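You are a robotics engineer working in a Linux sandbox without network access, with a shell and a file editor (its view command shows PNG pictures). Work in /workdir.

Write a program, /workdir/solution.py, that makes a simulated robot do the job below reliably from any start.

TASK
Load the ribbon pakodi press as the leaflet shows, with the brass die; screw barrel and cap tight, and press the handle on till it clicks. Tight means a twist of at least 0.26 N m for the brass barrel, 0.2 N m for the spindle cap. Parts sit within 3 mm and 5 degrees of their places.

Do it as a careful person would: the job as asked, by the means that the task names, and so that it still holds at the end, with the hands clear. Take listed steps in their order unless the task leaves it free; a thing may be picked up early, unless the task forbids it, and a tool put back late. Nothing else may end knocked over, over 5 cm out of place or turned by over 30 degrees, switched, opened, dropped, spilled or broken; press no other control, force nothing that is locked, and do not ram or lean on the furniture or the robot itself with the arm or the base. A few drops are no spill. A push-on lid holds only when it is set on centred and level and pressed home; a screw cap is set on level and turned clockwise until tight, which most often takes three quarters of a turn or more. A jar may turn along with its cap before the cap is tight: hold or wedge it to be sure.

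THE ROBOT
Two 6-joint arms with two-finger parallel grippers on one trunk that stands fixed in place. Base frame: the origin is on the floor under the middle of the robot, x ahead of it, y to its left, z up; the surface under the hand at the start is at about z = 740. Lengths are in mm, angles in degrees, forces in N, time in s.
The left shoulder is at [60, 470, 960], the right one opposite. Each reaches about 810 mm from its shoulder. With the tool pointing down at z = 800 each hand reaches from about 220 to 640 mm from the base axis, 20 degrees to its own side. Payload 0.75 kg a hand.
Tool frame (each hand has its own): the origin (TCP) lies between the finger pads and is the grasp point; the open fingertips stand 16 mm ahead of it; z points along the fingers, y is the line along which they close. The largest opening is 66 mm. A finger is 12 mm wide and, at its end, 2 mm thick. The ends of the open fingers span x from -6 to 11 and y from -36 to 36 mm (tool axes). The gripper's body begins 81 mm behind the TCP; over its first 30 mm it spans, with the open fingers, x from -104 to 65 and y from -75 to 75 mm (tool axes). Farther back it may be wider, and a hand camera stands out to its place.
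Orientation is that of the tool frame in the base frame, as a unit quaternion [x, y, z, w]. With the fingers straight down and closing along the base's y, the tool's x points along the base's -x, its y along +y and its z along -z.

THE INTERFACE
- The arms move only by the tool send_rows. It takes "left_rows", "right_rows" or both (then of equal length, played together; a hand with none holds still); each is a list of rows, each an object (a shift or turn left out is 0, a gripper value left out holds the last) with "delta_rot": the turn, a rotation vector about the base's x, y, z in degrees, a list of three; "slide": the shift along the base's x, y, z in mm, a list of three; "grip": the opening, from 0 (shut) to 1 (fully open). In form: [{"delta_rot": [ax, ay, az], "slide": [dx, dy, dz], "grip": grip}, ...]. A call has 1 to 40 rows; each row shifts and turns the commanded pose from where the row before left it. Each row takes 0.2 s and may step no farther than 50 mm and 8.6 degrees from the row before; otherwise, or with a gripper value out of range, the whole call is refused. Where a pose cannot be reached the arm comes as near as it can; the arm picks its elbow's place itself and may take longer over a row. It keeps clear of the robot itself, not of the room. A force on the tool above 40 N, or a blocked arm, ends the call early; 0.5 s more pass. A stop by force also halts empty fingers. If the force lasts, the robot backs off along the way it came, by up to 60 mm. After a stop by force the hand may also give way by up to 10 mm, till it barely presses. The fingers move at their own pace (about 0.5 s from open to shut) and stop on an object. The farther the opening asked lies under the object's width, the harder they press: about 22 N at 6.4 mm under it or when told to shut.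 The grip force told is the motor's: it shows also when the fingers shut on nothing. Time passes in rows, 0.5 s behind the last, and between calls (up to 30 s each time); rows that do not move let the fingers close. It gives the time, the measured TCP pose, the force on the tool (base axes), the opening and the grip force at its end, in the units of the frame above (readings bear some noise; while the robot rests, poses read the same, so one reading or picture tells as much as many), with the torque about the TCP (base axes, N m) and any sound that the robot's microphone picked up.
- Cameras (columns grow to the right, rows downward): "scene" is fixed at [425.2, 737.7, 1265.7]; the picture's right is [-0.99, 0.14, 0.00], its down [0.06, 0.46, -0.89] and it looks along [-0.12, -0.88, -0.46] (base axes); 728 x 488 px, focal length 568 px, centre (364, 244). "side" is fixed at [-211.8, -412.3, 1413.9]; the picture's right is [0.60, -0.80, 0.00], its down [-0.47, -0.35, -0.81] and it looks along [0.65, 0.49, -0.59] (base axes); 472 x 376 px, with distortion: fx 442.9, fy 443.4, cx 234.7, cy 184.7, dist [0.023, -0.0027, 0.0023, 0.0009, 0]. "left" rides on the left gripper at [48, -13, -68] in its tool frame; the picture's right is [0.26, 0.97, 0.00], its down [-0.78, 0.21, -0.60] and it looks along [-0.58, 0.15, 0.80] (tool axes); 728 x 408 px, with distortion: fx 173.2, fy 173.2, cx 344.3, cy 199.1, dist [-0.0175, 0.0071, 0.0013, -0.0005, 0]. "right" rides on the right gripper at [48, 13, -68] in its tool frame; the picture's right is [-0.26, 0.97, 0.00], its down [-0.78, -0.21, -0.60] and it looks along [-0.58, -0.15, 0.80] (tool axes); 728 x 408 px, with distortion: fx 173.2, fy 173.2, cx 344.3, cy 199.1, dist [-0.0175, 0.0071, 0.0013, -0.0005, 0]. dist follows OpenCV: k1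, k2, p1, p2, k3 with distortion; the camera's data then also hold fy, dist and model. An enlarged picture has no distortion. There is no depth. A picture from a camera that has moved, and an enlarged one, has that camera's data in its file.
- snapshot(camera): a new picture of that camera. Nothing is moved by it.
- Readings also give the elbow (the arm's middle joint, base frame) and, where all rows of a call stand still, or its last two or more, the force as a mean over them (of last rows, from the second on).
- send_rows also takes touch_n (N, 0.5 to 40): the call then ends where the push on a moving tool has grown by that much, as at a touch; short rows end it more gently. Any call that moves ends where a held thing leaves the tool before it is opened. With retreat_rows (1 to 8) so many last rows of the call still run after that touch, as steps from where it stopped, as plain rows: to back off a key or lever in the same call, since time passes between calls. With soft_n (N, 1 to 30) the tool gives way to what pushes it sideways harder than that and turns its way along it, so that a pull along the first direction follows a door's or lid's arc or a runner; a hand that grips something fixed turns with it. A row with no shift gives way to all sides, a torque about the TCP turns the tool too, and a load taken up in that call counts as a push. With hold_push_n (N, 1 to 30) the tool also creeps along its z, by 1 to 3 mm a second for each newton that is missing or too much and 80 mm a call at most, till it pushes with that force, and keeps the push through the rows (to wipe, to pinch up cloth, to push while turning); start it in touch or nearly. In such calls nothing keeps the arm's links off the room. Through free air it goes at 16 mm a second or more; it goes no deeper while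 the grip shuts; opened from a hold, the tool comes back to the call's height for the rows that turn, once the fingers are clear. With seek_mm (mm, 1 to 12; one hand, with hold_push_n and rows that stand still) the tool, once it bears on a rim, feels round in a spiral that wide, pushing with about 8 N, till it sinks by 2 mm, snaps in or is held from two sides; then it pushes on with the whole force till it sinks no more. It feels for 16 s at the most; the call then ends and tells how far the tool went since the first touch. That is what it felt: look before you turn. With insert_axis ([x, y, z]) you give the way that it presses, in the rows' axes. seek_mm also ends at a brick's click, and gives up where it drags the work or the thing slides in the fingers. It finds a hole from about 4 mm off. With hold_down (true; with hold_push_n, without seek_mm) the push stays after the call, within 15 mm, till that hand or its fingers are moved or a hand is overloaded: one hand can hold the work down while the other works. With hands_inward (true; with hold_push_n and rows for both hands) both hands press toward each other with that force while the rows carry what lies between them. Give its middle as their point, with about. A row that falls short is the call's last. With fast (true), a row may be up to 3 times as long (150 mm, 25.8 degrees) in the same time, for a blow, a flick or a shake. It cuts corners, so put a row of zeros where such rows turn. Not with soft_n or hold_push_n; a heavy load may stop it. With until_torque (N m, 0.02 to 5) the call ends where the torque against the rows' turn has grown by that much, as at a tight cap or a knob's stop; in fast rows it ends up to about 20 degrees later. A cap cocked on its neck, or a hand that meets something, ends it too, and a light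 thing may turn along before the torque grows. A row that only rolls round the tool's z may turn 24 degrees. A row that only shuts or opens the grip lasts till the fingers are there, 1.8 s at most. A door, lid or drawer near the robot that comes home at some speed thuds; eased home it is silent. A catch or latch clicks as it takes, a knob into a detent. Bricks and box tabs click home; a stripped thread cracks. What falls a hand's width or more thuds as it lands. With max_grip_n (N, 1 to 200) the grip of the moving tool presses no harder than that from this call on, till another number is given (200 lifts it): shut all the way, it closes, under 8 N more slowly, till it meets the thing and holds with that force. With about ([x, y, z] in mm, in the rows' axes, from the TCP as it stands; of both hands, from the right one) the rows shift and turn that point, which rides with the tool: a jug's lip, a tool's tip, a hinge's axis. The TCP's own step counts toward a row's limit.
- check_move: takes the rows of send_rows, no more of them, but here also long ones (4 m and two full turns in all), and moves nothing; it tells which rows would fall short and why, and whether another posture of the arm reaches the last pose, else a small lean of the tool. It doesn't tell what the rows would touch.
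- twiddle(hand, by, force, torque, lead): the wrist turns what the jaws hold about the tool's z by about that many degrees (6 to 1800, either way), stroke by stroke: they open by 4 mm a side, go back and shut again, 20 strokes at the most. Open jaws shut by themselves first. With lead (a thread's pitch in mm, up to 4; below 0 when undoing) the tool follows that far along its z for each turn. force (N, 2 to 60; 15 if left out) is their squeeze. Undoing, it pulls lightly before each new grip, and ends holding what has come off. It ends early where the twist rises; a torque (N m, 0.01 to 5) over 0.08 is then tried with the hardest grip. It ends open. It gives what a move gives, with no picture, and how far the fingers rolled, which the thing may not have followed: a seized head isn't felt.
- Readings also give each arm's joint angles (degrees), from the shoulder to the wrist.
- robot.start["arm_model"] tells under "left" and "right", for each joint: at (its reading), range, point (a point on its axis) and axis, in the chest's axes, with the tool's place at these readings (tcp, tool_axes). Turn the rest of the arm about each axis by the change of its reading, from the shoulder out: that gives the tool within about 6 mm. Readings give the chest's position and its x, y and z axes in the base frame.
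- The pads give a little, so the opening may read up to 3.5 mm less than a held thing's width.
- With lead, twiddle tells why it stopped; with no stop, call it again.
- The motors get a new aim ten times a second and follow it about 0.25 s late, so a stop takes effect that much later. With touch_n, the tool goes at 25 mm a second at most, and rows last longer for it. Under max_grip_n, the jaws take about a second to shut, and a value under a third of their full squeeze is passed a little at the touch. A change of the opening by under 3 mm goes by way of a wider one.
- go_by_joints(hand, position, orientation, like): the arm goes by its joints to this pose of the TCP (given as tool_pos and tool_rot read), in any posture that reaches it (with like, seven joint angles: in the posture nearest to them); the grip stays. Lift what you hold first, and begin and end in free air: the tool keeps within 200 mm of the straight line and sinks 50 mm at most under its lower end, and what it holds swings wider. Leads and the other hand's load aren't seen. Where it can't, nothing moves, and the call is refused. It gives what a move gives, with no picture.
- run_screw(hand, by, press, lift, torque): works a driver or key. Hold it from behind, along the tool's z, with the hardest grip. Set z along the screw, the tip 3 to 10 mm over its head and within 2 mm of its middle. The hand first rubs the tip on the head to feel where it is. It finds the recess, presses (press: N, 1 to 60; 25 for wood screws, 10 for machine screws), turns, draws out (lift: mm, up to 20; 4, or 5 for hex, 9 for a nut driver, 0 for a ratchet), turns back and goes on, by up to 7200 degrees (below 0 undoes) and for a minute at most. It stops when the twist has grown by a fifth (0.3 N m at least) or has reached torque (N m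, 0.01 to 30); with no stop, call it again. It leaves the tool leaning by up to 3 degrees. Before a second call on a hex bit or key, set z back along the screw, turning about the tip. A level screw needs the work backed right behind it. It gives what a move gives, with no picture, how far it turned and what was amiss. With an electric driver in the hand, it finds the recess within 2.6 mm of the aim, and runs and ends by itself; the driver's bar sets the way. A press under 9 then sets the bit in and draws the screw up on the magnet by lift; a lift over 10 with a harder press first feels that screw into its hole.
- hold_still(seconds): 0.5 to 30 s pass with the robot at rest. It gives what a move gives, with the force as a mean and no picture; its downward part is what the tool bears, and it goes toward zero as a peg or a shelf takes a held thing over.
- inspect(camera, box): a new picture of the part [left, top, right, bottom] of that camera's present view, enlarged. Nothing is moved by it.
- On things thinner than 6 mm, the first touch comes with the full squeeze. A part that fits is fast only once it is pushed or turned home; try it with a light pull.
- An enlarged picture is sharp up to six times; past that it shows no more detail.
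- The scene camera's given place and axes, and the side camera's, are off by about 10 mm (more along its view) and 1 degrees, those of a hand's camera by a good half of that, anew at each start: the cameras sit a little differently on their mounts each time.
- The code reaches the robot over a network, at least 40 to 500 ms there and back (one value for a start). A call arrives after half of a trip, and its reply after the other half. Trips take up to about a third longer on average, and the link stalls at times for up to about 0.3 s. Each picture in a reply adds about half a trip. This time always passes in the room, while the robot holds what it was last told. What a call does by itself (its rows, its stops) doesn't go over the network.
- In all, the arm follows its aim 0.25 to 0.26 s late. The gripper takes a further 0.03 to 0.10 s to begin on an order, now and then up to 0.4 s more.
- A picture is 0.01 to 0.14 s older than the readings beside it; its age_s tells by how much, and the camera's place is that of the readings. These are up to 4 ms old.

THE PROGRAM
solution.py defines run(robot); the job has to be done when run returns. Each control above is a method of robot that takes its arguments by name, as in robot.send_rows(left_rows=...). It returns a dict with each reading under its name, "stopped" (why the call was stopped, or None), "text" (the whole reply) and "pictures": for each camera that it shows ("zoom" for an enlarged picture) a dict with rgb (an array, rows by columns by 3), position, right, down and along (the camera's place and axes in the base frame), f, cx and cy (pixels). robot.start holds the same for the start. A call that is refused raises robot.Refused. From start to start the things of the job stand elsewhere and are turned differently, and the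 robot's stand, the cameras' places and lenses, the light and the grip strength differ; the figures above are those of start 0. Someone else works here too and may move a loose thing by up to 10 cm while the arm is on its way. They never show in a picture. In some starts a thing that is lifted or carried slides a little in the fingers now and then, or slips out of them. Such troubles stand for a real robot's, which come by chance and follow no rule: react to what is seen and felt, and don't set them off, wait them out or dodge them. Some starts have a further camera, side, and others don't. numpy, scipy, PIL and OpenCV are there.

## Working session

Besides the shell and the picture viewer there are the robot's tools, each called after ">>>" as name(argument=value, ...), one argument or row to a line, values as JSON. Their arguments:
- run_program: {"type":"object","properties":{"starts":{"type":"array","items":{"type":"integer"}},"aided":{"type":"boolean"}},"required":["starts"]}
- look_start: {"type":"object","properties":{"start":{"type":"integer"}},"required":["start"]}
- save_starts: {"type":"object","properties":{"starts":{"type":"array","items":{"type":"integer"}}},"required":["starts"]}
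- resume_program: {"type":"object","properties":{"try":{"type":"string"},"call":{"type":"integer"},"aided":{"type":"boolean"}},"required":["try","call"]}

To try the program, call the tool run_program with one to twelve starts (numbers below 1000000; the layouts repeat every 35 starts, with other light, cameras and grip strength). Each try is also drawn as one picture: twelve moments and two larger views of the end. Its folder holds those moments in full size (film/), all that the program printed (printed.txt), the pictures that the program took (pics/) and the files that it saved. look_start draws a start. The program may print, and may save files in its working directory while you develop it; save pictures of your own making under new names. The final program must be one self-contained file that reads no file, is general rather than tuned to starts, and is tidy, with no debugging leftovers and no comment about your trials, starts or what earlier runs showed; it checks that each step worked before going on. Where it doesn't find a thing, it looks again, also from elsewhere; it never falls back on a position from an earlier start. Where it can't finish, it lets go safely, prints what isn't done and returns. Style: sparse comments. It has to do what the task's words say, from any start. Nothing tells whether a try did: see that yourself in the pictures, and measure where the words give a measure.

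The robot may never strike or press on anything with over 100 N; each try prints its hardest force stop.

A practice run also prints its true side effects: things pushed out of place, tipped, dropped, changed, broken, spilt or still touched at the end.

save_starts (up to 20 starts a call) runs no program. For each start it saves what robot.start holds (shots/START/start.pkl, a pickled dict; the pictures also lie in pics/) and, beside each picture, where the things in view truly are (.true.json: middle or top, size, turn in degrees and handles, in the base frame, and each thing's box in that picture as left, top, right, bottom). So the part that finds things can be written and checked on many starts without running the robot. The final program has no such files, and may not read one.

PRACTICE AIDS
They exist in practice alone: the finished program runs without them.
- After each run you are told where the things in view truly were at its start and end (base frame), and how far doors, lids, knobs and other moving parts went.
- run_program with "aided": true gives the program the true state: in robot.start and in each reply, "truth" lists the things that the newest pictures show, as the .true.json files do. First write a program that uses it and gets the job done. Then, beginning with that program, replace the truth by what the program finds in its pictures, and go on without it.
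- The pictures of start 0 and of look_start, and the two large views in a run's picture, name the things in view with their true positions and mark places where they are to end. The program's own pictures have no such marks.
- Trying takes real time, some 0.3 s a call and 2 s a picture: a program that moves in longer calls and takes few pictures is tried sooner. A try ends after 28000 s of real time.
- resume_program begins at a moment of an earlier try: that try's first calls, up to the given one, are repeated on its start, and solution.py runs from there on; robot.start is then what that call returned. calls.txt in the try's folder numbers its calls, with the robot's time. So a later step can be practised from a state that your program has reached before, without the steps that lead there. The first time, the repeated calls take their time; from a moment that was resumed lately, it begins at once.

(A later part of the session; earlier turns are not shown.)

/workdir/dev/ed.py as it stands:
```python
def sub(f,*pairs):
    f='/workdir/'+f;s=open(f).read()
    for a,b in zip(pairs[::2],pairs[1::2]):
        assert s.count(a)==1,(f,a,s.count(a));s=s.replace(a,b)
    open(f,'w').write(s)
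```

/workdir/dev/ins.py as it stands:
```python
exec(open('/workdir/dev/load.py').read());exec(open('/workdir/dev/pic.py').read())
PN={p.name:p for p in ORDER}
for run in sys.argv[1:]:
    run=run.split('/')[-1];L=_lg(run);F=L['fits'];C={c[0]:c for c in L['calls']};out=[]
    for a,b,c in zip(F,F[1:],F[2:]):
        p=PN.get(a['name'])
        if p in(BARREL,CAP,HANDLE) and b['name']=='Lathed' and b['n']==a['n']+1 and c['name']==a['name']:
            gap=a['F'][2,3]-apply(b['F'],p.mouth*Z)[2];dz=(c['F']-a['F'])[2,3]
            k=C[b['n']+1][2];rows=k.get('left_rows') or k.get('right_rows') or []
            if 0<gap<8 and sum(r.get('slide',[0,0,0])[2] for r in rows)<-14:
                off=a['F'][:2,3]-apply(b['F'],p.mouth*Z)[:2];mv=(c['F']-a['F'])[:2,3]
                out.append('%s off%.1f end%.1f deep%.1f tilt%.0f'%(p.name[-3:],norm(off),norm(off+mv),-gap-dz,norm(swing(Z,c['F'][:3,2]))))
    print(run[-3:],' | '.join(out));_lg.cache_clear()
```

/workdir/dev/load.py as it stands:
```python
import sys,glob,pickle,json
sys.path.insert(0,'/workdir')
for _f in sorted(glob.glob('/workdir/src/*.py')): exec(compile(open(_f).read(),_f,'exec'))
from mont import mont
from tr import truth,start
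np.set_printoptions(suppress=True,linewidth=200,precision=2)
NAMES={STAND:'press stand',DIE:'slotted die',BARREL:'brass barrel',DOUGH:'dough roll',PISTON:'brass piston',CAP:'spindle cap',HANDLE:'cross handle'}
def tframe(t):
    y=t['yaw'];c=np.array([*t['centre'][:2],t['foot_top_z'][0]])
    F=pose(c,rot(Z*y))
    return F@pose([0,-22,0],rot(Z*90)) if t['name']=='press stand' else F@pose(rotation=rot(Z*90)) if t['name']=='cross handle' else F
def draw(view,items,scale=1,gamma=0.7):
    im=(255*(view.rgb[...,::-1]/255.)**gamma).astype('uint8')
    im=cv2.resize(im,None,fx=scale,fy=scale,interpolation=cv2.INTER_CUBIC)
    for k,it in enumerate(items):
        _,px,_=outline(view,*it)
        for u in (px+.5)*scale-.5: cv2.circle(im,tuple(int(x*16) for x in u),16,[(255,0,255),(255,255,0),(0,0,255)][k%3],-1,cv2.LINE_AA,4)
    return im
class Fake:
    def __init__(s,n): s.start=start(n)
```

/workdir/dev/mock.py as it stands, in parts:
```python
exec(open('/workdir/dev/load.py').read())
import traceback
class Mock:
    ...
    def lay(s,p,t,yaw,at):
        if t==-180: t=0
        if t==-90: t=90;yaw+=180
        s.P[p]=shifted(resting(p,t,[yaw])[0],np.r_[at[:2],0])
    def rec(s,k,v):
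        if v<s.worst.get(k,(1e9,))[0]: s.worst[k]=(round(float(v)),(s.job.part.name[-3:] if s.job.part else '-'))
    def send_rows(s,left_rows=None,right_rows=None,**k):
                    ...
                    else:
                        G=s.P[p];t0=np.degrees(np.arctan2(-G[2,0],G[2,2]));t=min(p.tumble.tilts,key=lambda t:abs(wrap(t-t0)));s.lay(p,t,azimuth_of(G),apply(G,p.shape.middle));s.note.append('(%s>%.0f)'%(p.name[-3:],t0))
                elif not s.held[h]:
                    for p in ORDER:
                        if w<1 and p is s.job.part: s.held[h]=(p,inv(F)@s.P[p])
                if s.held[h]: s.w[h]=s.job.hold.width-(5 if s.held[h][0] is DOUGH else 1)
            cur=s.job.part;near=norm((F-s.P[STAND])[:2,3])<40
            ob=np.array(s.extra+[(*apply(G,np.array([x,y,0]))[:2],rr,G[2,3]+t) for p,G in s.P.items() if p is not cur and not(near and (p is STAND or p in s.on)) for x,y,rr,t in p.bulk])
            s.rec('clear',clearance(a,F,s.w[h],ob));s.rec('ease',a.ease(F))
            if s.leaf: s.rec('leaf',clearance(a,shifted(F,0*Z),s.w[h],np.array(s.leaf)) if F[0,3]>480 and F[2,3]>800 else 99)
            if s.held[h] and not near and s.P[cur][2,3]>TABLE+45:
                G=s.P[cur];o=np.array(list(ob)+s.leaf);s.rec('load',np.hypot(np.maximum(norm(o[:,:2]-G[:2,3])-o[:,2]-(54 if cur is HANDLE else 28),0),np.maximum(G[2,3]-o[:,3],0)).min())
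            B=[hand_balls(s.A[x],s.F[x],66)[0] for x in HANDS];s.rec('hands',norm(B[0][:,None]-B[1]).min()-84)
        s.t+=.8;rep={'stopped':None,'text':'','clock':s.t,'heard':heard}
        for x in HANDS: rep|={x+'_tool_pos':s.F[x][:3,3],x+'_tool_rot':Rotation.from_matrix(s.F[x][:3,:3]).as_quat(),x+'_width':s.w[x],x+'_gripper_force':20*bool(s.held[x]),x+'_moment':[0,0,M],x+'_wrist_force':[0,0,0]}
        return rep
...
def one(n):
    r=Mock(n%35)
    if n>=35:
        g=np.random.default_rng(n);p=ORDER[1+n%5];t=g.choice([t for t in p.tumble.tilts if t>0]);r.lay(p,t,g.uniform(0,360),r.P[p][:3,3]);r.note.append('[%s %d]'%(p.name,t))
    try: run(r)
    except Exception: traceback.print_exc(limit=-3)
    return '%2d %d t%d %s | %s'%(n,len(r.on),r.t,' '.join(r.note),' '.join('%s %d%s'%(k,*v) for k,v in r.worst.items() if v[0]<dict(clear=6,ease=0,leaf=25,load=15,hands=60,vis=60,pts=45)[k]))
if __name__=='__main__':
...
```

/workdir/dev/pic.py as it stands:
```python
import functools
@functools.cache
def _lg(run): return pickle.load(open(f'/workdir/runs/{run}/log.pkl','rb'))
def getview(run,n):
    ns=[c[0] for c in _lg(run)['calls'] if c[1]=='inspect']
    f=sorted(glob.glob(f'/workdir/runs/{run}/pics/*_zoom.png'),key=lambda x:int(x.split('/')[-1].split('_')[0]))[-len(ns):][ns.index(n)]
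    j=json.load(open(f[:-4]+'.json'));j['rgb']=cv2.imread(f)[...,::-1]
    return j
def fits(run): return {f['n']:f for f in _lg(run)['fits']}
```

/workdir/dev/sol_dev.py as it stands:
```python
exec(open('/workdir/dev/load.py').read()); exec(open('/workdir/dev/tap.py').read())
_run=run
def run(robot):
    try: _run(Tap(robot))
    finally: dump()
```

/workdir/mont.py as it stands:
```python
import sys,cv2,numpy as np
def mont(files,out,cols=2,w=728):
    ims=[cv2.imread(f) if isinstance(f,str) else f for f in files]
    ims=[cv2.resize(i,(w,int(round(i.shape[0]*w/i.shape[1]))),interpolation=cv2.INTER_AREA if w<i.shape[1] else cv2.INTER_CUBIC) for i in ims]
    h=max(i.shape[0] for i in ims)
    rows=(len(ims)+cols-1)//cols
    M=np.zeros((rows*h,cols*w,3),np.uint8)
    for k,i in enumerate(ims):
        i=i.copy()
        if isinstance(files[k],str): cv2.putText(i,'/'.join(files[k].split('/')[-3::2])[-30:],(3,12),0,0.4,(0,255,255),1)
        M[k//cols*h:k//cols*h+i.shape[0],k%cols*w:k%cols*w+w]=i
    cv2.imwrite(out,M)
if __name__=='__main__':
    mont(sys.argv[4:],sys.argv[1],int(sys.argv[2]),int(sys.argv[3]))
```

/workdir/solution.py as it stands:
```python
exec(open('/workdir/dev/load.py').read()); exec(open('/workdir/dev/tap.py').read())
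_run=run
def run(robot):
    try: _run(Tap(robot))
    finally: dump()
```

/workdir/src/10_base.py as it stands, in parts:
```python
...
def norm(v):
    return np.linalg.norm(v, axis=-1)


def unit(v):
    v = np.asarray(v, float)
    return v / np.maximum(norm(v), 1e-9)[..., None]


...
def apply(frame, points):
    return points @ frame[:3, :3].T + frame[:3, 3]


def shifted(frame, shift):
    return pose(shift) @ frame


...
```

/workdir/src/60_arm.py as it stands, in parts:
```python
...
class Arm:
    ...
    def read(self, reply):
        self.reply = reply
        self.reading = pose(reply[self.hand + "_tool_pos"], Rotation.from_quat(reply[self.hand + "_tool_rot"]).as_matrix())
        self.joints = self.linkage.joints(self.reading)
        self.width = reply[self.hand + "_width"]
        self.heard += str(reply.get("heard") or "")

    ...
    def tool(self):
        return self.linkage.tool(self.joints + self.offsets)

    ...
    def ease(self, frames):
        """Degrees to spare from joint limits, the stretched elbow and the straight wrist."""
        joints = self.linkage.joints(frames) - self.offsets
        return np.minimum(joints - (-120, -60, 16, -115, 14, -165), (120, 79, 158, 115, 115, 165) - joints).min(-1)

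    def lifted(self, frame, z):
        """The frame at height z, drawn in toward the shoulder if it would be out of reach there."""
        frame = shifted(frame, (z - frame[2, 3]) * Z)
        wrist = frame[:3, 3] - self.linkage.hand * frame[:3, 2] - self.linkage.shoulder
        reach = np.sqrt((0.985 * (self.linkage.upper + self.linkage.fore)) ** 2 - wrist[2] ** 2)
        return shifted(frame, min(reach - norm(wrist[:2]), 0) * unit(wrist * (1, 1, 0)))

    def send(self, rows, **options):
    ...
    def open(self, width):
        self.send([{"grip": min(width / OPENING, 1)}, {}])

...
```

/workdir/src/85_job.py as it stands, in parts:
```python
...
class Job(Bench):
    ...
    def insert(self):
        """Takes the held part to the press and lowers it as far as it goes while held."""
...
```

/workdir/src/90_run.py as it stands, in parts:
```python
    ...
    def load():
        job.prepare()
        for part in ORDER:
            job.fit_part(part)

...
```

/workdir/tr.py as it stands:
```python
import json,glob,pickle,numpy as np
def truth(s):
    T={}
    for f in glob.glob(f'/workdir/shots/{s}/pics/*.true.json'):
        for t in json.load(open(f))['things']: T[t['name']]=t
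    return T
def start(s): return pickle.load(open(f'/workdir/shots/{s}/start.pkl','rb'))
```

>>> run_program(
  starts=[148,149,150,151,152,153],
)

```text
start 148: the program ran to its end; ended at 1207 s after 1028 calls; force stops 0; side effects: none; picture: runs/020_start148/film.png
truly, at the start (base frame, mm): press stand middle [562.0, -44.0, 791.0], turned 171.0 degrees; slotted die middle [415.0, 234.0, 768.0], turned -85.0 degrees; dough roll middle [597.0, 400.0, 773.0], turned 178.0 degrees; brass piston middle [645.0, -289.0, 753.0], turned 19.0 degrees; brass barrel middle [519.0, 113.0, 785.0], turned -55.0 degrees; spindle cap middle [502.0, -268.0, 792.0], turned -167.0 degrees; cross handle middle [392.0, -234.0, 753.0], turned -116.0 degrees; sev die middle [422.0, 148.0, 768.0], turned -85.0 degrees; die rest middle [418.0, 191.0, 753.0], turned -85.0 degrees
truly, at the end (base frame, mm): press stand middle [562.0, -42.0, 791.0], turned 171.0 degrees; slotted die middle [565.0, -19.0, 830.0], turned -16.0 degrees; dough roll middle [565.0, -18.0, 865.0], turned 178.0 degrees; brass piston middle [565.0, -19.0, 911.0], turned 12.0 degrees; brass barrel middle [565.0, -20.0, 877.0], turned -34.0 degrees; spindle cap middle [565.0, -20.0, 962.0], turned 152.0 degrees; cross handle middle [392.0, -234.0, 753.0], turned -116.0 degrees; steel saucer middle [570.0, 310.0, 746.0], turned -90.0 degrees; die rest middle [418.0, 191.0, 753.0], turned -85.0 degrees; sev die middle [422.0, 148.0, 768.0], turned -85.0 degrees
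Fitting the handle: the right arm was stopped: out of reach.
Fitting the handle: the right arm was stopped: out of reach.
Fitting the handle: the right arm was stopped: out of reach.
Fitting the handle: the right arm was stopped: out of reach.
Fitting the handle: the right arm was stopped: out of reach.
Fitting the handle: the right arm was stopped: out of reach.
Gave up: the handle could not be fitted.
Not fitted: handle.

start 149: the program ran to its end; ended at 1226 s after 844 calls; force stops 0; side effects: none; picture: runs/020_start149/film.png
truly, at the start (base frame, mm): press stand middle [483.0, 89.0, 791.0], turned 172.0 degrees; slotted die middle [301.0, 247.0, 768.0], turned -103.0 degrees; dough roll middle [514.0, 244.0, 773.0], turned -48.0 degrees; brass piston middle [263.0, 35.0, 753.0], turned 168.0 degrees; brass barrel middle [336.0, 14.0, 785.0], turned -94.0 degrees; spindle cap middle [530.0, -129.0, 792.0], turned 49.0 degrees; cross handle middle [332.0, -116.0, 753.0], turned -160.0 degrees; sev die middle [282.0, 164.0, 768.0], turned -103.0 degrees; die rest middle [291.0, 206.0, 753.0], turned -103.0 degrees; steel saucer middle [547.0, 306.0, 746.0], turned -66.0 degrees; leaflet middle [711.0, 2.0, 873.0], turned -92.0 degrees
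truly, at the end (base frame, mm): press stand middle [478.0, 87.0, 791.0], turned 171.0 degrees; slotted die middle [481.0, 110.0, 830.0], turned -80.0 degrees; dough roll middle [479.0, 112.0, 865.0], turned 43.0 degrees; brass piston middle [481.0, 110.0, 911.0], turned -98.0 degrees; brass barrel middle [481.0, 109.0, 877.0], turned -10.0 degrees; spindle cap middle [481.0, 109.0, 962.0], turned 105.0 degrees; cross handle middle [481.0, 109.0, 1013.0], turned -86.0 degrees; steel saucer middle [547.0, 306.0, 746.0], turned -66.0 degrees; die rest middle [291.0, 206.0, 753.0], turned -103.0 degrees; sev die middle [282.0, 164.0, 768.0], turned -103.0 degrees
The press is loaded.

start 150: the program ran to its end; ended at 797 s after 599 calls; force stops 0; side effects: none; picture: runs/020_start150/film.png
truly, at the start (base frame, mm): press stand middle [444.0, -91.0, 791.0], turned 4.0 degrees; slotted die middle [329.0, 293.0, 768.0], turned -95.0 degrees; dough roll middle [364.0, 424.0, 773.0], turned 82.0 degrees; brass piston middle [296.0, -30.0, 753.0], turned 149.0 degrees; brass barrel middle [366.0, 61.0, 785.0], turned -31.0 degrees; spindle cap middle [447.0, -312.0, 792.0], turned -123.0 degrees; cross handle middle [295.0, -290.0, 753.0], turned -41.0 degrees; sev die middle [322.0, 207.0, 768.0], turned -95.0 degrees; die rest middle [325.0, 250.0, 753.0], turned -95.0 degrees; steel saucer middle [470.0, 310.0, 746.0], turned -90.0 degrees
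truly, at the end (base frame, mm): press stand middle [445.0, -90.0, 791.0], turned 3.0 degrees; slotted die middle [446.0, -111.0, 830.0], turned -16.0 degrees; dough roll middle [447.0, -112.0, 865.0], turned 117.0 degrees; brass piston middle [447.0, -113.0, 911.0], turned 121.0 degrees; brass barrel middle [446.0, -112.0, 877.0], turned -87.0 degrees; spindle cap middle [446.0, -112.0, 962.0], turned -94.0 degrees; cross handle middle [446.0, -112.0, 1013.0], turned -131.0 degrees; steel saucer middle [470.0, 310.0, 746.0], turned -90.0 degrees; die rest middle [325.0, 250.0, 753.0], turned -95.0 degrees; sev die middle [322.0, 207.0, 768.0], turned -95.0 degrees
The press is loaded.

start 151: the program ran to its end; ended at 908 s after 805 calls; force stops 0; side effects: none; picture: runs/020_start151/film.png
truly, at the start (base frame, mm): press stand middle [428.0, -103.0, 791.0], turned -153.0 degrees; slotted die middle [339.0, 213.0, 768.0], turned -70.0 degrees; dough roll middle [622.0, 279.0, 773.0], turned 94.0 degrees; brass piston middle [344.0, -451.0, 753.0], turned -92.0 degrees; brass barrel middle [568.0, 82.0, 785.0], turned 32.0 degrees; spindle cap middle [309.0, -330.0, 792.0], turned 2.0 degrees; cross handle middle [474.0, -334.0, 753.0], turned 158.0 degrees; sev die middle [368.0, 132.0, 768.0], turned -70.0 degrees; die rest middle [353.0, 172.0, 753.0], turned -70.0 degrees; steel saucer middle [520.0, 210.0, 746.0], turned -90.0 degrees; leaflet middle [746.0, -220.0, 873.0], turned -74.0 degrees
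truly, at the end (base frame, mm): press stand middle [426.0, -102.0, 791.0], turned -156.0 degrees; slotted die middle [417.0, -82.0, 830.0], turned 7.0 degrees; dough roll middle [419.0, -82.0, 865.0], turned 90.0 degrees; brass piston middle [418.0, -81.0, 911.0], turned -72.0 degrees; brass barrel middle [417.0, -82.0, 877.0], turned -29.0 degrees; spindle cap middle [417.0, -82.0, 962.0], turned -123.0 degrees; cross handle middle [417.0, -82.0, 1013.0], turned -172.0 degrees; steel saucer middle [520.0, 210.0, 746.0], turned -90.0 degrees; die rest middle [353.0, 172.0, 753.0], turned -70.0 degrees; sev die middle [368.0, 132.0, 768.0], turned -70.0 degrees
Fitting the dough roll: the dough roll is not where it was.
The press is loaded.

start 152: the program ran to its end; ended at 846 s after 737 calls; force stops 0; side effects: none; picture: runs/020_start152/film.png
truly, at the start (base frame, mm): press stand middle [500.0, -43.0, 791.0], turned -17.0 degrees; slotted die middle [367.0, 217.0, 768.0], turned -104.0 degrees; dough roll middle [493.0, 106.0, 773.0], turned 69.0 degrees; brass piston middle [632.0, -224.0, 753.0], turned 64.0 degrees; brass barrel middle [635.0, 402.0, 785.0], turned -80.0 degrees; spindle cap middle [488.0, -234.0, 792.0], turned -107.0 degrees; cross handle middle [372.0, -275.0, 753.0], turned 127.0 degrees; sev die middle [346.0, 134.0, 768.0], turned -104.0 degrees; die rest middle [356.0, 175.0, 753.0], turned -104.0 degrees; steel saucer middle [520.0, 310.0, 746.0], turned -90.0 degrees; leaflet middle [767.0, 122.0, 873.0], turned -88.0 degrees
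truly, at the end (base frame, mm): press stand middle [510.0, -39.0, 791.0], turned -23.0 degrees; slotted die middle [501.0, -59.0, 830.0], turned -41.0 degrees; dough roll middle [502.0, -57.0, 865.0], turned 113.0 degrees; brass piston middle [502.0, -59.0, 911.0], turned 11.0 degrees; brass barrel middle [501.0, -59.0, 877.0], turned -101.0 degrees; spindle cap middle [501.0, -59.0, 962.0], turned -107.0 degrees; cross handle middle [501.0, -59.0, 1013.0], turned -163.0 degrees; steel saucer middle [520.0, 310.0, 746.0], turned -90.0 degrees; die rest middle [356.0, 175.0, 753.0], turned -104.0 degrees; sev die middle [346.0, 134.0, 768.0], turned -104.0 degrees
The press is loaded.

start 153: the program ran to its end; ended at 1194 s after 753 calls; force stops 0; side effects: none; picture: runs/020_start153/film.png
truly, at the start (base frame, mm): press stand middle [427.0, 31.0, 791.0], turned -150.0 degrees; slotted die middle [342.0, 371.0, 768.0], turned -100.0 degrees; dough roll middle [566.0, 279.0, 773.0], turned -152.0 degrees; brass piston middle [534.0, -225.0, 753.0], turned -88.0 degrees; brass barrel middle [460.0, 241.0, 785.0], turned 30.0 degrees; spindle cap middle [393.0, -292.0, 792.0], turned -117.0 degrees; cross handle middle [371.0, -179.0, 753.0], turned -142.0 degrees; sev die middle [328.0, 286.0, 768.0], turned -100.0 degrees; die rest middle [335.0, 328.0, 753.0], turned -100.0 degrees; steel saucer middle [470.0, 360.0, 746.0], turned -90.0 degrees
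truly, at the end (base frame, mm): press stand middle [429.0, 31.0, 791.0], turned -152.0 degrees; slotted die middle [418.0, 50.0, 830.0], turned -177.0 degrees; dough roll middle [419.0, 51.0, 865.0], turned 175.0 degrees; brass piston middle [418.0, 51.0, 911.0], turned 16.0 degrees; brass barrel middle [419.0, 51.0, 877.0], turned -146.0 degrees; spindle cap middle [419.0, 51.0, 962.0], turned -178.0 degrees; cross handle middle [419.0, 51.0, 1013.0], turned -126.0 degrees; sev die middle [328.0, 286.0, 768.0], turned -100.0 degrees; steel saucer middle [470.0, 360.0, 746.0], turned -90.0 degrees; die rest middle [335.0, 328.0, 753.0], turned -100.0 degrees
The press is loaded.
```

```bash
cd /workdir; grep -n "##" runs/020_start148/log.txt | grep -v -E "stroke|follow_press" | cut -c1-200 | tail -32 | head -14; grep -m2 -B4 "out of reach" runs/020_start148/log.txt | cut -c1-450
```

```text
556:527 ## pick [<right lean 40 side 0 cam -0.6 az 80 w 58 cost 0.21>] -> None 
579:549 ## insert [] -> None 
817:749 ## screw [] -> None 
818:749 ## fit_part [spindle cap] -> None 
819:749 ## direct_way [handle] -> <right lean 45 side 0 cam -0.7 az -105 w 24 cost 0.53> 
823:751 ## TROUBLE in pick the right arm was stopped: out of reach
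847:786 ## survey [[stand] 2.00] -> [stand] {'stand': '562 -24 738', 'andle': '388 -238 741'}
859:803 ## survey [[handle]] -> [handle] {'stand': '562 -24 738', 'andle': '386 -235 739'}
860:803 ## recover [] -> None 
861:803 ## direct_way [handle] -> <right lean 45 side 0 cam -0.7 az -105 w 24 cost 0.54> 
865:805 ## TROUBLE in pick the right arm was stopped: out of reach
888:840 ## survey [[stand] 2.00] -> [stand] {'stand': '563 -25 738', 'andle': '386 -235 739'}
900:857 ## survey [[handle]] -> [handle] {'stand': '563 -25 738', 'andle': '387 -236 739'}
901:857 ## recover [] -> None 
749 ## screw [] -> None 
749 ## fit_part [spindle cap] -> None 
749 ## direct_way [handle] -> <right lean 45 side 0 cam -0.7 az -105 w 24 cost 0.53> 
750 r t893 n2 p 567.2 -26.7 1002.0 az 52.1 err -0.1 0.4 3.9 / -0.2 0.1 -0.4 F -7 -6 -2 M 0.08 -0.12 0.02 w 45.9 0.0 
751 TEXT None | right hand out of reach, approached as far as the arm can: row 21 (row 21: joint 5 at its end (1 is at the shoulder); short by 9.0 mm and 8.0 degrees)
751 r t898 n42 p 441.4 -182.5 1068.0 az -52.1 err 52.0 51.5 239.6 / 24.6 19.0 48.4 F 7 6 2 M 0.03 0.06 0.00 w 45.9 0.0 
751 ## TROUBLE in pick the right arm was stopped: out of reach
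```

```bash
cd /workdir && python3 dev/ins.py runs/020_start* | cut -c1-200
```

```text
148 cap off0.7 end2.0 deep4.8 tilt1
149 rel off0.3 end0.6 deep5.7 tilt1 | cap off0.3 end0.4 deep5.4 tilt2 | dle off0.3 end0.6 deep14.4 tilt1
150 cap off0.1 end0.5 deep6.1 tilt2
151 rel off0.5 end1.0 deep5.2 tilt1 | cap off0.7 end0.3 deep6.0 tilt1 | dle off0.8 end0.3 deep14.6 tilt1
152 dle off0.6 end1.5 deep12.4 tilt0
153 rel off0.1 end1.3 deep3.5 tilt1 | cap off0.7 end0.5 deep5.2 tilt0
```

```bash
cd /workdir && python3 - <<'E'
exec(open('/workdir/dev/load.py').read())
for n in (0,8): 
    s=start(n)
    for h in HANDS: print(s['arm_model'][h]['range'],s['arm_model'][h]['at'],Arm(Fake(n),h).joints)
a=Arm(Fake(0),'left');print(a.linkage.__dict__)
E
```

```text
[[-175.0, 175.0], [-104.0, 70.0], [0.0, 0.0], [2.0, 178.0], [-175.0, 175.0], [-105.0, 126.0], [-175.0, 175.0]] [53.26, 22.63, 0.0, 64.7, 0.02, 93.66, 52.94] [-53.25  33.87  53.46   0.02  93.65 -52.91]
[[-175.0, 175.0], [-104.0, 70.0], [0.0, 0.0], [2.0, 178.0], [-175.0, 175.0], [-105.0, 126.0], [-175.0, 175.0]] [49.39, 0.85, 0.0, 81.14, 0.06, 98.65, 49.14] [49.36 12.09 69.91  0.05 98.64 49.14]
[[-175.0, 175.0], [-104.0, 70.0], [0.0, 0.0], [2.0, 178.0], [-175.0, 175.0], [-105.0, 126.0], [-175.0, 175.0]] [49.78, 3.99, 0.0, 82.88, 0.05, 94.0, 49.58] [-49.73  15.18  71.72  -0.07  93.91 -49.51]
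[[-175.0, 175.0], [-104.0, 70.0], [0.0, 0.0], [2.0, 178.0], [-175.0, 175.0], [-105.0, 126.0], [-175.0, 175.0]] [-37.89, 1.83, 0.0, 88.48, -0.13, 91.32, -37.78] [-37.94  12.95  77.38  -0.05  91.23 -37.71]
{'shoulder': array([ 59.9, 470.1, 960. ]), 'upper': np.float64(305.87443502195475), 'fore': np.float64(299.9828495097678), 'hand': np.float64(199.72964226674014)}
```

```bash
cd /workdir && python3 - <<'E'
import sys;sys.path.insert(0,'dev')
from ed import sub
sub('src/60_arm.py',
'''        """The frame at height z, drawn in toward the shoulder if it would be out of reach there."""
        frame = shifted(frame, (z - frame[2, 3]) * Z)
        wrist = frame[:3, 3] - self.linkage.hand * frame[:3, 2] - self.linkage.shoulder
        reach = np.sqrt((0.985 * (self.linkage.upper + self.linkage.fore)) ** 2 - wrist[2] ** 2)
        return shifted(frame, min(reach - norm(wrist[:2]), 0) * unit(wrist * (1, 1, 0)))
''','''        """The frame at height z, drawn in toward the shoulder or unbent as far as the arm needs there."""
        frame = shifted(frame, (z - frame[2, 3]) * Z)
        for _ in range(8):
            wrist = frame[:3, 3] - self.linkage.hand * frame[:3, 2] - self.linkage.shoulder
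            reach = np.sqrt(max((0.985 * (self.linkage.upper + self.linkage.fore)) ** 2 - wrist[2] ** 2, 0))
            frame = shifted(frame, min(reach - norm(wrist[:2]), 0) * unit(wrist * (1, 1, 0)))
            joints = self.linkage.joints(frame)
            if joints[4] - self.offsets[4] < 121:
                break
            joints[4] = 118 + self.offsets[4]
            frame[:3, :3] = self.linkage.tool(joints)[:3, :3]
        return frame
''')
sub('dev/mock.py',"s.rec('ease',a.ease(F))","J=a.linkage.joints(F);m=np.minimum(J-(-175,-90,8,-175,3,-175),(175,81.2,166,175,126,175)-J);s.rec('lim%d'%m.argmin(),m.min())",
"if v[0]<dict(clear=6,ease=0,leaf=25,load=15,hands=60,vis=60,pts=45)[k]","if v[0]<dict(clear=6,leaf=25,load=15,hands=40,vis=40,pts=45).get(k,2)",
"    if n>=35:\n","""    if n>=350:
        g=np.random.default_rng(n)
        for p in ORDER[1:]:
            for _ in range(30):
                at=r.P[p][:3,3]+rot(g.uniform(0,360)*Z)@X*g.uniform(30,100)*(g.random()<.4)
                if at[0]>235 and all(norm(at[:2]-o[:2])>o[2]+(60 if p is HANDLE else 40) for o in r.extra+r.leaf+[(*apply(G,np.array([a,b,0]))[:2],rr,0) for q,G in r.P.items() if q is not p for a,b,rr,t in q.bulk]): r.lay(p,0,g.uniform(0,360),at);break
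    elif n>=35:
""","    try: run(r)\n","    try:\n        with contextlib.redirect_stdout(io.StringIO()) as out: run(r)\n        r.note+=sorted(set(out.getvalue().split('\\n')[:-2]))\n","import traceback","import traceback,io,contextlib")
E
time OMP_NUM_THREADS=1 python3 dev/mock.py $(seq 350 419) > /tmp/m.txt 2>&1; grep -v -E "^[0-9]+ 6 .*\| $" /tmp/m.txt | cut -c1-250; grep -E "/([2-9]|1\.[3-9]|[0-9][0-9])" /tmp/m.txt | grep -E "\| $"| cut -c1-200
```

```text
358 6 t877 l45/0.2 l45/0.1 l50/0.2 r40/0.2 r40/0.2 r0/0.6 (dle>-0) r50/0.3 | pts 36oll
364 6 t805 l40/0.2 l45/0.1 l50/0.1 r45/0.2 r45/0.4 r50/0.4 | vis 38dle
380 6 t860 r35/0.3 l50/0.4 l54/0.3 r35/0.1 r35/0.2 r40/0.2 | hands 34-
384 6 t940 l54/1.1 l60/0.6 l60/0.6 r40/0.1 r40/0.3 r0/0.6 (dle>-0) r45/0.2 | vis 26rel pts 21rel
391 6 t721 l40/0.1 l40/0.1 r40/0.0 r40/0.1 r30/0.4 r40/0.5 | leaf 16cap load 14cap
393 6 t807 l45/0.2 l45/0.1 l50/0.2 r40/0.2 r40/0.2 r45/0.3 | pts 36oll
399 6 t807 l40/0.2 l45/0.1 l50/0.1 r45/0.2 r45/0.7 r50/0.4 | vis 38dle
415 6 t862 r35/0.3 l50/0.4 l54/0.3 r40/0.1 r35/0.2 r40/0.1 | hands 34-
419 6 t856 l54/0.7 l60/0.6 l60/0.5 r40/0.1 r40/0.3 r45/0.3 | vis 26rel pts 21rel
377 6 t743 l35/0.1 l40/0.0 l40/0.0 r40/0.1 r40/1.3 r40/0.5 | 
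412 6 t732 l35/0.1 l25/0.4 l40/0.0 r40/0.1 r40/1.3 r40/0.2 | 
real	2m29.918s
user	4m51.709s
sys	0m2.139s
```

```bash
cd /workdir && cat src/*.py > solution.py && python3 -c "import solution" && wc solution.py
```

```text
 1481  8881 70824 solution.py
```

>>> run_program(
  starts=[155],
)

```text
start 155: the program ran to its end; ended at 1206 s after 703 calls; force stops 0; side effects: none; picture: runs/021_start155/film.png
truly, at the start (base frame, mm): press stand middle [331.0, 58.0, 791.0], turned -78.0 degrees; slotted die middle [282.0, 312.0, 768.0], turned -91.0 degrees; dough roll middle [450.0, 259.0, 773.0], turned 56.0 degrees; brass piston middle [517.0, -94.0, 753.0], turned -88.0 degrees; brass barrel middle [374.0, 255.0, 785.0], turned 85.0 degrees; spindle cap middle [325.0, -171.0, 792.0], turned 14.0 degrees; cross handle middle [343.0, -298.0, 753.0], turned -57.0 degrees; sev die middle [280.0, 226.0, 768.0], turned -91.0 degrees; die rest middle [281.0, 269.0, 753.0], turned -91.0 degrees; steel saucer middle [420.0, 360.0, 746.0], turned -90.0 degrees; leaflet middle [690.0, 40.0, 873.0], turned -99.0 degrees
truly, at the end (base frame, mm): press stand middle [332.0, 58.0, 791.0], turned -78.0 degrees; slotted die middle [311.0, 54.0, 830.0], turned -111.0 degrees; dough roll middle [310.0, 53.0, 865.0], turned 153.0 degrees; brass piston middle [311.0, 54.0, 911.0], turned -67.0 degrees; brass barrel middle [311.0, 54.0, 877.0], turned -83.0 degrees; spindle cap middle [311.0, 54.0, 962.0], turned 142.0 degrees; cross handle middle [311.0, 54.0, 1013.0], turned -119.0 degrees; steel saucer middle [420.0, 360.0, 746.0], turned -90.0 degrees; die rest middle [281.0, 269.0, 753.0], turned -91.0 degrees; sev die middle [280.0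, 226.0, 768.0], turned -91.0 degrees
The press is loaded.
```

```bash
cd /workdir && cp dev/sol_dev.py solution.py; cp -r src old/src_021
```

```text
(no output)
```

>>> run_program(
  starts=[174,170,167,154,183,162,168,177,171,156],
)

```text
start 174: the program ran to its end; ended at 213 s after 204 calls; force stops 5, the hardest at 40 N; side effects: press barrel is still touched; picture: runs/022_start174/film.png
truly, at the start (base frame, mm): press stand middle [573.0, -60.0, 791.0], turned 79.0 degrees; slotted die middle [427.0, 323.0, 768.0], turned -92.0 degrees; dough roll middle [563.0, 406.0, 773.0], turned 124.0 degrees; brass piston middle [358.0, -121.0, 753.0], turned -12.0 degrees; brass barrel middle [542.0, 118.0, 785.0], turned 136.0 degrees; spindle cap middle [400.0, 73.0, 792.0], turned 28.0 degrees; cross handle middle [384.0, -256.0, 753.0], turned -112.0 degrees; sev die middle [424.0, 237.0, 768.0], turned -92.0 degrees; die rest middle [425.0, 280.0, 753.0], turned -92.0 degrees; steel saucer middle [570.0, 310.0, 746.0], turned -90.0 degrees
truly, at the end (base frame, mm): press stand middle [573.0, -60.0, 791.0], turned 79.0 degrees; slotted die middle [595.0, -65.0, 830.0], turned -37.0 degrees; dough roll middle [563.0, 406.0, 773.0], turned 124.0 degrees; brass piston middle [358.0, -121.0, 753.0], turned -12.0 degrees; brass barrel middle [607.0, 116.0, 852.0], turned 163.0 degrees; spindle cap middle [400.0, 73.0, 792.0], turned 28.0 degrees; cross handle middle [384.0, -256.0, 753.0], turned -112.0 degrees; leaflet middle [834.0, 48.0, 873.0], turned -96.0 degrees; steel saucer middle [570.0, 310.0, 746.0], turned -90.0 degrees; sev die middle [424.0, 237.0, 768.0], turned -92.0 degrees; die rest middle [426.0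, 280.0, 753.0], turned -92.0 degrees
Fitting the barrel: the press is not where it was.
Fitting the barrel: the left arm was stopped: stopped in row 6 (left hand): the force on the tool passed its limit at 40 N (the readings are from after the stop); the commanded pose is now the measured one.
Fitting the barrel: the left arm was stopped: stopped in row 6 (left hand): the force on the tool passed its limit at 40 N (the readings are from after the stop); the commanded pose is now the measured one.
Fitting the barrel: the left arm was stopped: out of reach.
Fitting the barrel: the left arm was stopped: stopped in row 5 (left hand): the arm was blocked; the commanded pose is now the measured one.
Fitting the barrel: the left arm was stopped: stopped in row 4 (left hand): the force on the tool passed its limit at 40 N (the readings are from after the stop); the commanded pose is now the measured one.
Gave up: the barrel could not be fitted.
Gave up: the left arm was stopped: stopped in row 5 (left hand): the force on the tool passed its limit at 40 N (the readings are from after the stop); the commanded pose is now the measured one.
Gave up: the left arm was stopped: stopped in row 5 (left hand): the force on the tool passed its limit at 40 N (the readings are from after the stop); the commanded pose is now the measured one.
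Not fitted: barrel, dough roll, piston, spindle cap, handle.

start 170: the program ran to its end; ended at 1180 s after 812 calls; force stops 0; side effects: none; picture: runs/022_start170/film.png
truly, at the start (base frame, mm): press stand middle [477.0, -147.0, 791.0], turned -99.0 degrees; slotted die middle [352.0, 125.0, 768.0], turned -87.0 degrees; dough roll middle [554.0, 337.0, 773.0], turned 77.0 degrees; brass piston middle [343.0, -301.0, 753.0], turned 96.0 degrees; brass barrel middle [345.0, 328.0, 785.0], turned -99.0 degrees; spindle cap middle [308.0, -166.0, 792.0], turned -167.0 degrees; cross handle middle [457.0, -417.0, 753.0], turned 73.0 degrees; sev die middle [356.0, 39.0, 768.0], turned -87.0 degrees; die rest middle [354.0, 82.0, 753.0], turned -87.0 degrees; steel saucer middle [470.0, 210.0, 746.0], turned -90.0 degrees; leaflet middle [723.0, -194.0, 873.0], turned -82.0 degrees
truly, at the end (base frame, mm): press stand middle [476.0, -146.0, 791.0], turned -100.0 degrees; slotted die middle [455.0, -143.0, 830.0], turned -33.0 degrees; dough roll middle [454.0, -143.0, 865.0], turned 74.0 degrees; brass piston middle [455.0, -143.0, 911.0], turned -132.0 degrees; brass barrel middle [455.0, -142.0, 877.0], turned 117.0 degrees; spindle cap middle [455.0, -142.0, 962.0], turned -162.0 degrees; cross handle middle [455.0, -142.0, 1013.0], turned 83.0 degrees; steel saucer middle [470.0, 210.0, 746.0], turned -90.0 degrees; empty tin middle [610.0, 610.0, 763.0], turned -90.0 degrees
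Fitting the brass die: the brass die is not where it was.
The press is loaded.

start 167: the program ran to its end; ended at 948 s after 822 calls; force stops 0; side effects: none; picture: runs/022_start167/film.png
truly, at the start (base frame, mm): press stand middle [396.0, 53.0, 791.0], turned 105.0 degrees; slotted die middle [364.0, 384.0, 768.0], turned -97.0 degrees; dough roll middle [546.0, 245.0, 773.0], turned 56.0 degrees; brass piston middle [549.0, -181.0, 753.0], turned -106.0 degrees; brass barrel middle [555.0, 114.0, 785.0], turned -170.0 degrees; spindle cap middle [569.0, -12.0, 792.0], turned -135.0 degrees; cross handle middle [366.0, -124.0, 753.0], turned 42.0 degrees; sev die middle [353.0, 299.0, 768.0], turned -97.0 degrees; die rest middle [359.0, 342.0, 753.0], turned -97.0 degrees; steel saucer middle [520.0, 410.0, 746.0], turned -90.0 degrees
truly, at the end (base frame, mm): press stand middle [394.0, 55.0, 791.0], turned 104.0 degrees; slotted die middle [416.0, 60.0, 830.0], turned -13.0 degrees; dough roll middle [416.0, 62.0, 865.0], turned 132.0 degrees; brass piston middle [416.0, 61.0, 911.0], turned -97.0 degrees; brass barrel middle [415.0, 60.0, 877.0], turned -100.0 degrees; spindle cap middle [415.0, 60.0, 962.0], turned 175.0 degrees; cross handle middle [415.0, 60.0, 1013.0], turned -124.0 degrees; sev die middle [353.0, 299.0, 768.0], turned -97.0 degrees; die rest middle [359.0, 342.0, 753.0], turned -97.0 degrees; steel saucer middle [520.0, 410.0, 746.0], turned -90.0 degrees
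The press is loaded.

start 154: the program ran to its end; ended at 939 s after 579 calls; force stops 2, the hardest at 40 N; side effects: press cap is still touched; picture: runs/022_start154/film.png
truly, at the start (base frame, mm): press stand middle [595.0, 1.0, 791.0], turned -82.0 degrees; slotted die middle [378.0, 252.0, 768.0], turned -83.0 degrees; dough roll middle [409.0, 340.0, 773.0], turned -57.0 degrees; brass piston middle [373.0, -16.0, 753.0], turned 161.0 degrees; brass barrel middle [514.0, 185.0, 785.0], turned 23.0 degrees; spindle cap middle [647.0, -212.0, 792.0], turned 175.0 degrees; cross handle middle [566.0, -334.0, 753.0], turned -126.0 degrees; sev die middle [388.0, 167.0, 768.0], turned -83.0 degrees; die rest middle [383.0, 209.0, 753.0], turned -83.0 degrees
truly, at the end (base frame, mm): press stand middle [592.0, -2.0, 791.0], turned -84.0 degrees; slotted die middle [571.0, -3.0, 830.0], turned -134.0 degrees; dough roll middle [571.0, -6.0, 865.0], turned -149.0 degrees; brass piston middle [570.0, -5.0, 911.0], turned 88.0 degrees; brass barrel middle [570.0, -4.0, 877.0], turned 43.0 degrees; spindle cap middle [382.0, -428.0, 1065.0], turned 162.0 degrees; cross handle middle [566.0, -334.0, 753.0], turned -126.0 degrees; die rest middle [383.0, 209.0, 753.0], turned -83.0 degrees; steel saucer middle [570.0, 310.0, 746.0], turned -90.0 degrees; sev die middle [388.0, 167.0, 768.0], turned -83.0 degrees
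Fitting the spindle cap: the spindle cap is not seen in the hand.
Fitting the spindle cap: the spindle cap is not seen in the hand.
Fitting the spindle cap: the right arm was stopped: stopped in row 2 (right hand): the force on the tool passed its limit at 40 N (the readings are from after the stop); the commanded pose is now the measured one.
Fitting the spindle cap: the spindle cap is not seen in the hand.
Fitting the spindle cap: the spindle cap is not seen in the hand.
Fitting the spindle cap: the spindle cap is not seen in the hand.
Gave up: the spindle cap could not be fitted.
Gave up: the right arm was stopped: stopped in row 22 (right hand): the force on the tool passed its limit at 40 N (the readings are from after the stop); the commanded pose is now the measured one.
Not fitted: spindle cap, handle.

start 183: the program ran to its end; ended at 1627 s after 1254 calls; force stops 0; side effects: none; picture: runs/022_start183/film.png
truly, at the start (base frame, mm): press stand middle [562.0, -44.0, 791.0], turned 171.0 degrees; slotted die middle [415.0, 234.0, 768.0], turned -85.0 degrees; dough roll middle [597.0, 400.0, 773.0], turned 178.0 degrees; brass piston middle [645.0, -289.0, 753.0], turned 19.0 degrees; brass barrel middle [519.0, 113.0, 785.0], turned -55.0 degrees; spindle cap middle [502.0, -268.0, 792.0], turned -167.0 degrees; cross handle middle [392.0, -234.0, 753.0], turned -116.0 degrees; sev die middle [422.0, 148.0, 768.0], turned -85.0 degrees; die rest middle [418.0, 191.0, 753.0], turned -85.0 degrees
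truly, at the end (base frame, mm): press stand middle [564.0, -42.0, 791.0], turned 171.0 degrees; slotted die middle [568.0, -21.0, 830.0], turned -15.0 degrees; dough roll middle [568.0, -19.0, 865.0], turned 175.0 degrees; brass piston middle [568.0, -20.0, 911.0], turned 105.0 degrees; brass barrel middle [567.0, -20.0, 877.0], turned -50.0 degrees; spindle cap middle [567.0, -20.0, 962.0], turned 155.0 degrees; cross handle middle [443.0, -341.0, 752.0], turned -106.0 degrees; steel saucer middle [570.0, 310.0, 746.0], turned -90.0 degrees; die rest middle [418.0, 191.0, 753.0], turned -85.0 degrees; sev die middle [422.0, 148.0, 768.0], turned -85.0 degrees
Fitting the piston: the right arm was stopped: stopped in row 7 (right hand): the held thing left the tool; the commanded pose is now the measured one.
Fitting the piston: the piston is not where it was.
Fitting the handle: the handle is not seen in the hand.
Fitting the handle: the right arm was stopped: stopped in row 29 (right hand): the held thing left the tool; the commanded pose is now the measured one.
Fitting the handle: the right arm was stopped: out of reach.
Fitting the handle: the right arm was stopped: out of reach.
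Fitting the handle: the right arm was stopped: out of reach.
Fitting the handle: the right arm was stopped: out of reach.
Gave up: the handle could not be fitted.
Not fitted: handle.

start 162: the program ran to its end; ended at 1121 s after 938 calls; force stops 0; side effects: none; picture: runs/022_start162/film.png
truly, at the start (base frame, mm): press stand middle [547.0, 141.0, 791.0], turned -175.0 degrees; slotted die middle [441.0, 412.0, 768.0], turned -90.0 degrees; dough roll middle [590.0, 284.0, 773.0], turned -72.0 degrees; brass piston middle [516.0, -178.0, 753.0], turned -94.0 degrees; brass barrel middle [420.0, -11.0, 785.0], turned -19.0 degrees; spindle cap middle [605.0, -175.0, 792.0], turned 123.0 degrees; cross handle middle [434.0, -84.0, 753.0], turned 177.0 degrees; sev die middle [442.0, 326.0, 768.0], turned -90.0 degrees; die rest middle [441.0, 369.0, 753.0], turned -90.0 degrees; steel saucer middle [570.0, 410.0, 746.0], turned -90.0 degrees
truly, at the end (base frame, mm): press stand middle [549.0, 143.0, 791.0], turned -174.0 degrees; slotted die middle [548.0, 165.0, 830.0], turned 3.0 degrees; dough roll middle [544.0, 166.0, 865.0], turned -83.0 degrees; brass piston middle [546.0, 165.0, 911.0], turned -74.0 degrees; brass barrel middle [547.0, 165.0, 877.0], turned 84.0 degrees; spindle cap middle [547.0, 165.0, 962.0], turned -127.0 degrees; cross handle middle [547.0, 165.0, 1013.0], turned -158.0 degrees; sev die middle [442.0, 326.0, 768.0], turned -90.0 degrees; die rest middle [442.0, 369.0, 753.0], turned -90.0 degrees; steel saucer middle [570.0, 410.0, 746.0], turned -90.0 degrees
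The press is loaded.

start 168: the program ran to its end; ended at 948 s after 787 calls; force stops 0; side effects: none; picture: runs/022_start168/film.png
truly, at the start (base frame, mm): press stand middle [479.0, 111.0, 791.0], turned -170.0 degrees; slotted die middle [334.0, 403.0, 768.0], turned -86.0 degrees; dough roll middle [547.0, 461.0, 773.0], turned 62.0 degrees; brass piston middle [330.0, 91.0, 753.0], turned 83.0 degrees; brass barrel middle [303.0, 199.0, 785.0], turned -162.0 degrees; spindle cap middle [434.0, -48.0, 792.0], turned 76.0 degrees; cross handle middle [589.0, -130.0, 753.0], turned -62.0 degrees; sev die middle [340.0, 317.0, 768.0], turned -86.0 degrees; die rest middle [337.0, 360.0, 753.0], turned -86.0 degrees; steel saucer middle [559.0, 392.0, 746.0], turned -110.0 degrees
truly, at the end (base frame, mm): press stand middle [481.0, 112.0, 791.0], turned -172.0 degrees; slotted die middle [478.0, 134.0, 830.0], turned 2.0 degrees; dough roll middle [477.0, 134.0, 865.0], turned 34.0 degrees; brass piston middle [478.0, 134.0, 911.0], turned -3.0 degrees; brass barrel middle [478.0, 133.0, 877.0], turned -163.0 degrees; spindle cap middle [478.0, 133.0, 962.0], turned 119.0 degrees; cross handle middle [478.0, 133.0, 1013.0], turned -89.0 degrees; sev die middle [340.0, 317.0, 768.0], turned -86.0 degrees; die rest middle [337.0, 360.0, 753.0], turned -86.0 degrees; steel saucer middle [559.0, 392.0, 746.0], turned -110.0 degrees
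The press is loaded.

start 177: the program ran to its end; ended at 1015 s after 904 calls; force stops 0; side effects: none; picture: runs/022_start177/film.png
truly, at the start (base frame, mm): press stand middle [514.0, -57.0, 791.0], turned 9.0 degrees; slotted die middle [329.0, 250.0, 768.0], turned -84.0 degrees; dough roll middle [498.0, 106.0, 773.0], turned 175.0 degrees; brass piston middle [590.0, -195.0, 753.0], turned -13.0 degrees; brass barrel middle [308.0, 46.0, 785.0], turned 56.0 degrees; spindle cap middle [342.0, -121.0, 792.0], turned -131.0 degrees; cross handle middle [414.0, -319.0, 753.0], turned 7.0 degrees; sev die middle [338.0, 164.0, 768.0], turned -84.0 degrees; die rest middle [334.0, 207.0, 753.0], turned -84.0 degrees; steel saucer middle [520.0, 260.0, 746.0], turned -90.0 degrees
truly, at the end (base frame, mm): press stand middle [515.0, -58.0, 791.0], turned 7.0 degrees; slotted die middle [517.0, -79.0, 830.0], turned -21.0 degrees; dough roll middle [518.0, -79.0, 865.0], turned 110.0 degrees; brass piston middle [518.0, -80.0, 911.0], turned -84.0 degrees; brass barrel middle [518.0, -80.0, 877.0], turned -76.0 degrees; spindle cap middle [518.0, -80.0, 962.0], turned -38.0 degrees; cross handle middle [518.0, -80.0, 1013.0], turned 48.0 degrees; steel saucer middle [520.0, 260.0, 746.0], turned -90.0 degrees; die rest middle [333.0, 207.0, 753.0], turned -84.0 degrees; sev die middle [338.0, 164.0, 768.0], turned -84.0 degrees
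Fitting the brass die: the left arm was stopped: stopped in row 7 (left hand): the held thing left the tool; the commanded pose is now the measured one.
Fitting the brass die: the left arm was stopped: stopped in row 7 (left hand): the held thing left the tool; the commanded pose is now the measured one.
The press is loaded.

start 171: the program ran to its end; ended at 1128 s after 915 calls; force stops 0; side effects: none; picture: runs/022_start171/film.png
truly, at the start (base frame, mm): press stand middle [501.0, -72.0, 791.0], turned 78.0 degrees; slotted die middle [382.0, 224.0, 768.0], turned -95.0 degrees; dough roll middle [427.0, 369.0, 773.0], turned -82.0 degrees; brass piston middle [408.0, -363.0, 753.0], turned 136.0 degrees; brass barrel middle [342.0, -65.0, 785.0], turned -130.0 degrees; spindle cap middle [391.0, -235.0, 792.0], turned 56.0 degrees; cross handle middle [572.0, -262.0, 753.0], turned -114.0 degrees; sev die middle [375.0, 139.0, 768.0], turned -95.0 degrees; die rest middle [378.0, 181.0, 753.0], turned -95.0 degrees; steel saucer middle [520.0, 310.0, 746.0], turned -90.0 degrees
truly, at the end (base frame, mm): press stand middle [499.0, -71.0, 791.0], turned 74.0 degrees; slotted die middle [521.0, -77.0, 830.0], turned -42.0 degrees; dough roll middle [521.0, -79.0, 865.0], turned 65.0 degrees; brass piston middle [520.0, -77.0, 911.0], turned 114.0 degrees; brass barrel middle [520.0, -77.0, 877.0], turned -57.0 degrees; spindle cap middle [520.0, -77.0, 962.0], turned 91.0 degrees; cross handle middle [520.0, -77.0, 1013.0], turned -124.0 degrees; steel saucer middle [520.0, 310.0, 746.0], turned -90.0 degrees; die rest middle [378.0, 181.0, 753.0], turned -95.0 degrees; sev die middle [375.0, 139.0, 768.0], turned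 -95.0 degrees
Fitting the dough roll: the dough roll is not seen in the hand.
Fitting the handle: the right arm was stopped: stopped in row 7 (right hand): the held thing left the tool; the commanded pose is now the measured one.
The press is loaded.

start 156: the program ran to its end; ended at 962 s after 745 calls; force stops 0; side effects: none; picture: runs/022_start156/film.png
truly, at the start (base frame, mm): press stand middle [334.0, -140.0, 791.0], turned -122.0 degrees; slotted die middle [277.0, 234.0, 768.0], turned -92.0 degrees; dough roll middle [327.0, 325.0, 773.0], turned 30.0 degrees; brass piston middle [499.0, -414.0, 753.0], turned 16.0 degrees; brass barrel middle [365.0, 92.0, 785.0], turned -70.0 degrees; spindle cap middle [351.0, -317.0, 792.0], turned 99.0 degrees; cross handle middle [245.0, -368.0, 753.0], turned 21.0 degrees; sev die middle [273.0, 148.0, 768.0], turned -92.0 degrees; die rest middle [275.0, 191.0, 753.0], turned -92.0 degrees; steel saucer middle [420.0, 210.0, 746.0], turned -90.0 degrees; leaflet middle [678.0, -91.0, 873.0], turned -92.0 degrees
truly, at the end (base frame, mm): press stand middle [331.0, -139.0, 791.0], turned -124.0 degrees; slotted die middle [313.0, -128.0, 830.0], turned -55.0 degrees; dough roll middle [311.0, -127.0, 865.0], turned 80.0 degrees; brass piston middle [313.0, -127.0, 911.0], turned -64.0 degrees; brass barrel middle [313.0, -127.0, 877.0], turned -135.0 degrees; spindle cap middle [313.0, -127.0, 962.0], turned 164.0 degrees; cross handle middle [313.0, -127.0, 1013.0], turned -170.0 degrees; steel saucer middle [420.0, 210.0, 746.0], turned -90.0 degrees; empty tin middle [560.0, 610.0, 763.0], turned -90.0 degrees; die rest middle [275.0, 191.0, 753.0], turned -92.0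 degrees; sev die middle [273.0, 148.0, 768.0], turned -92.0 degrees
The press is loaded.
```

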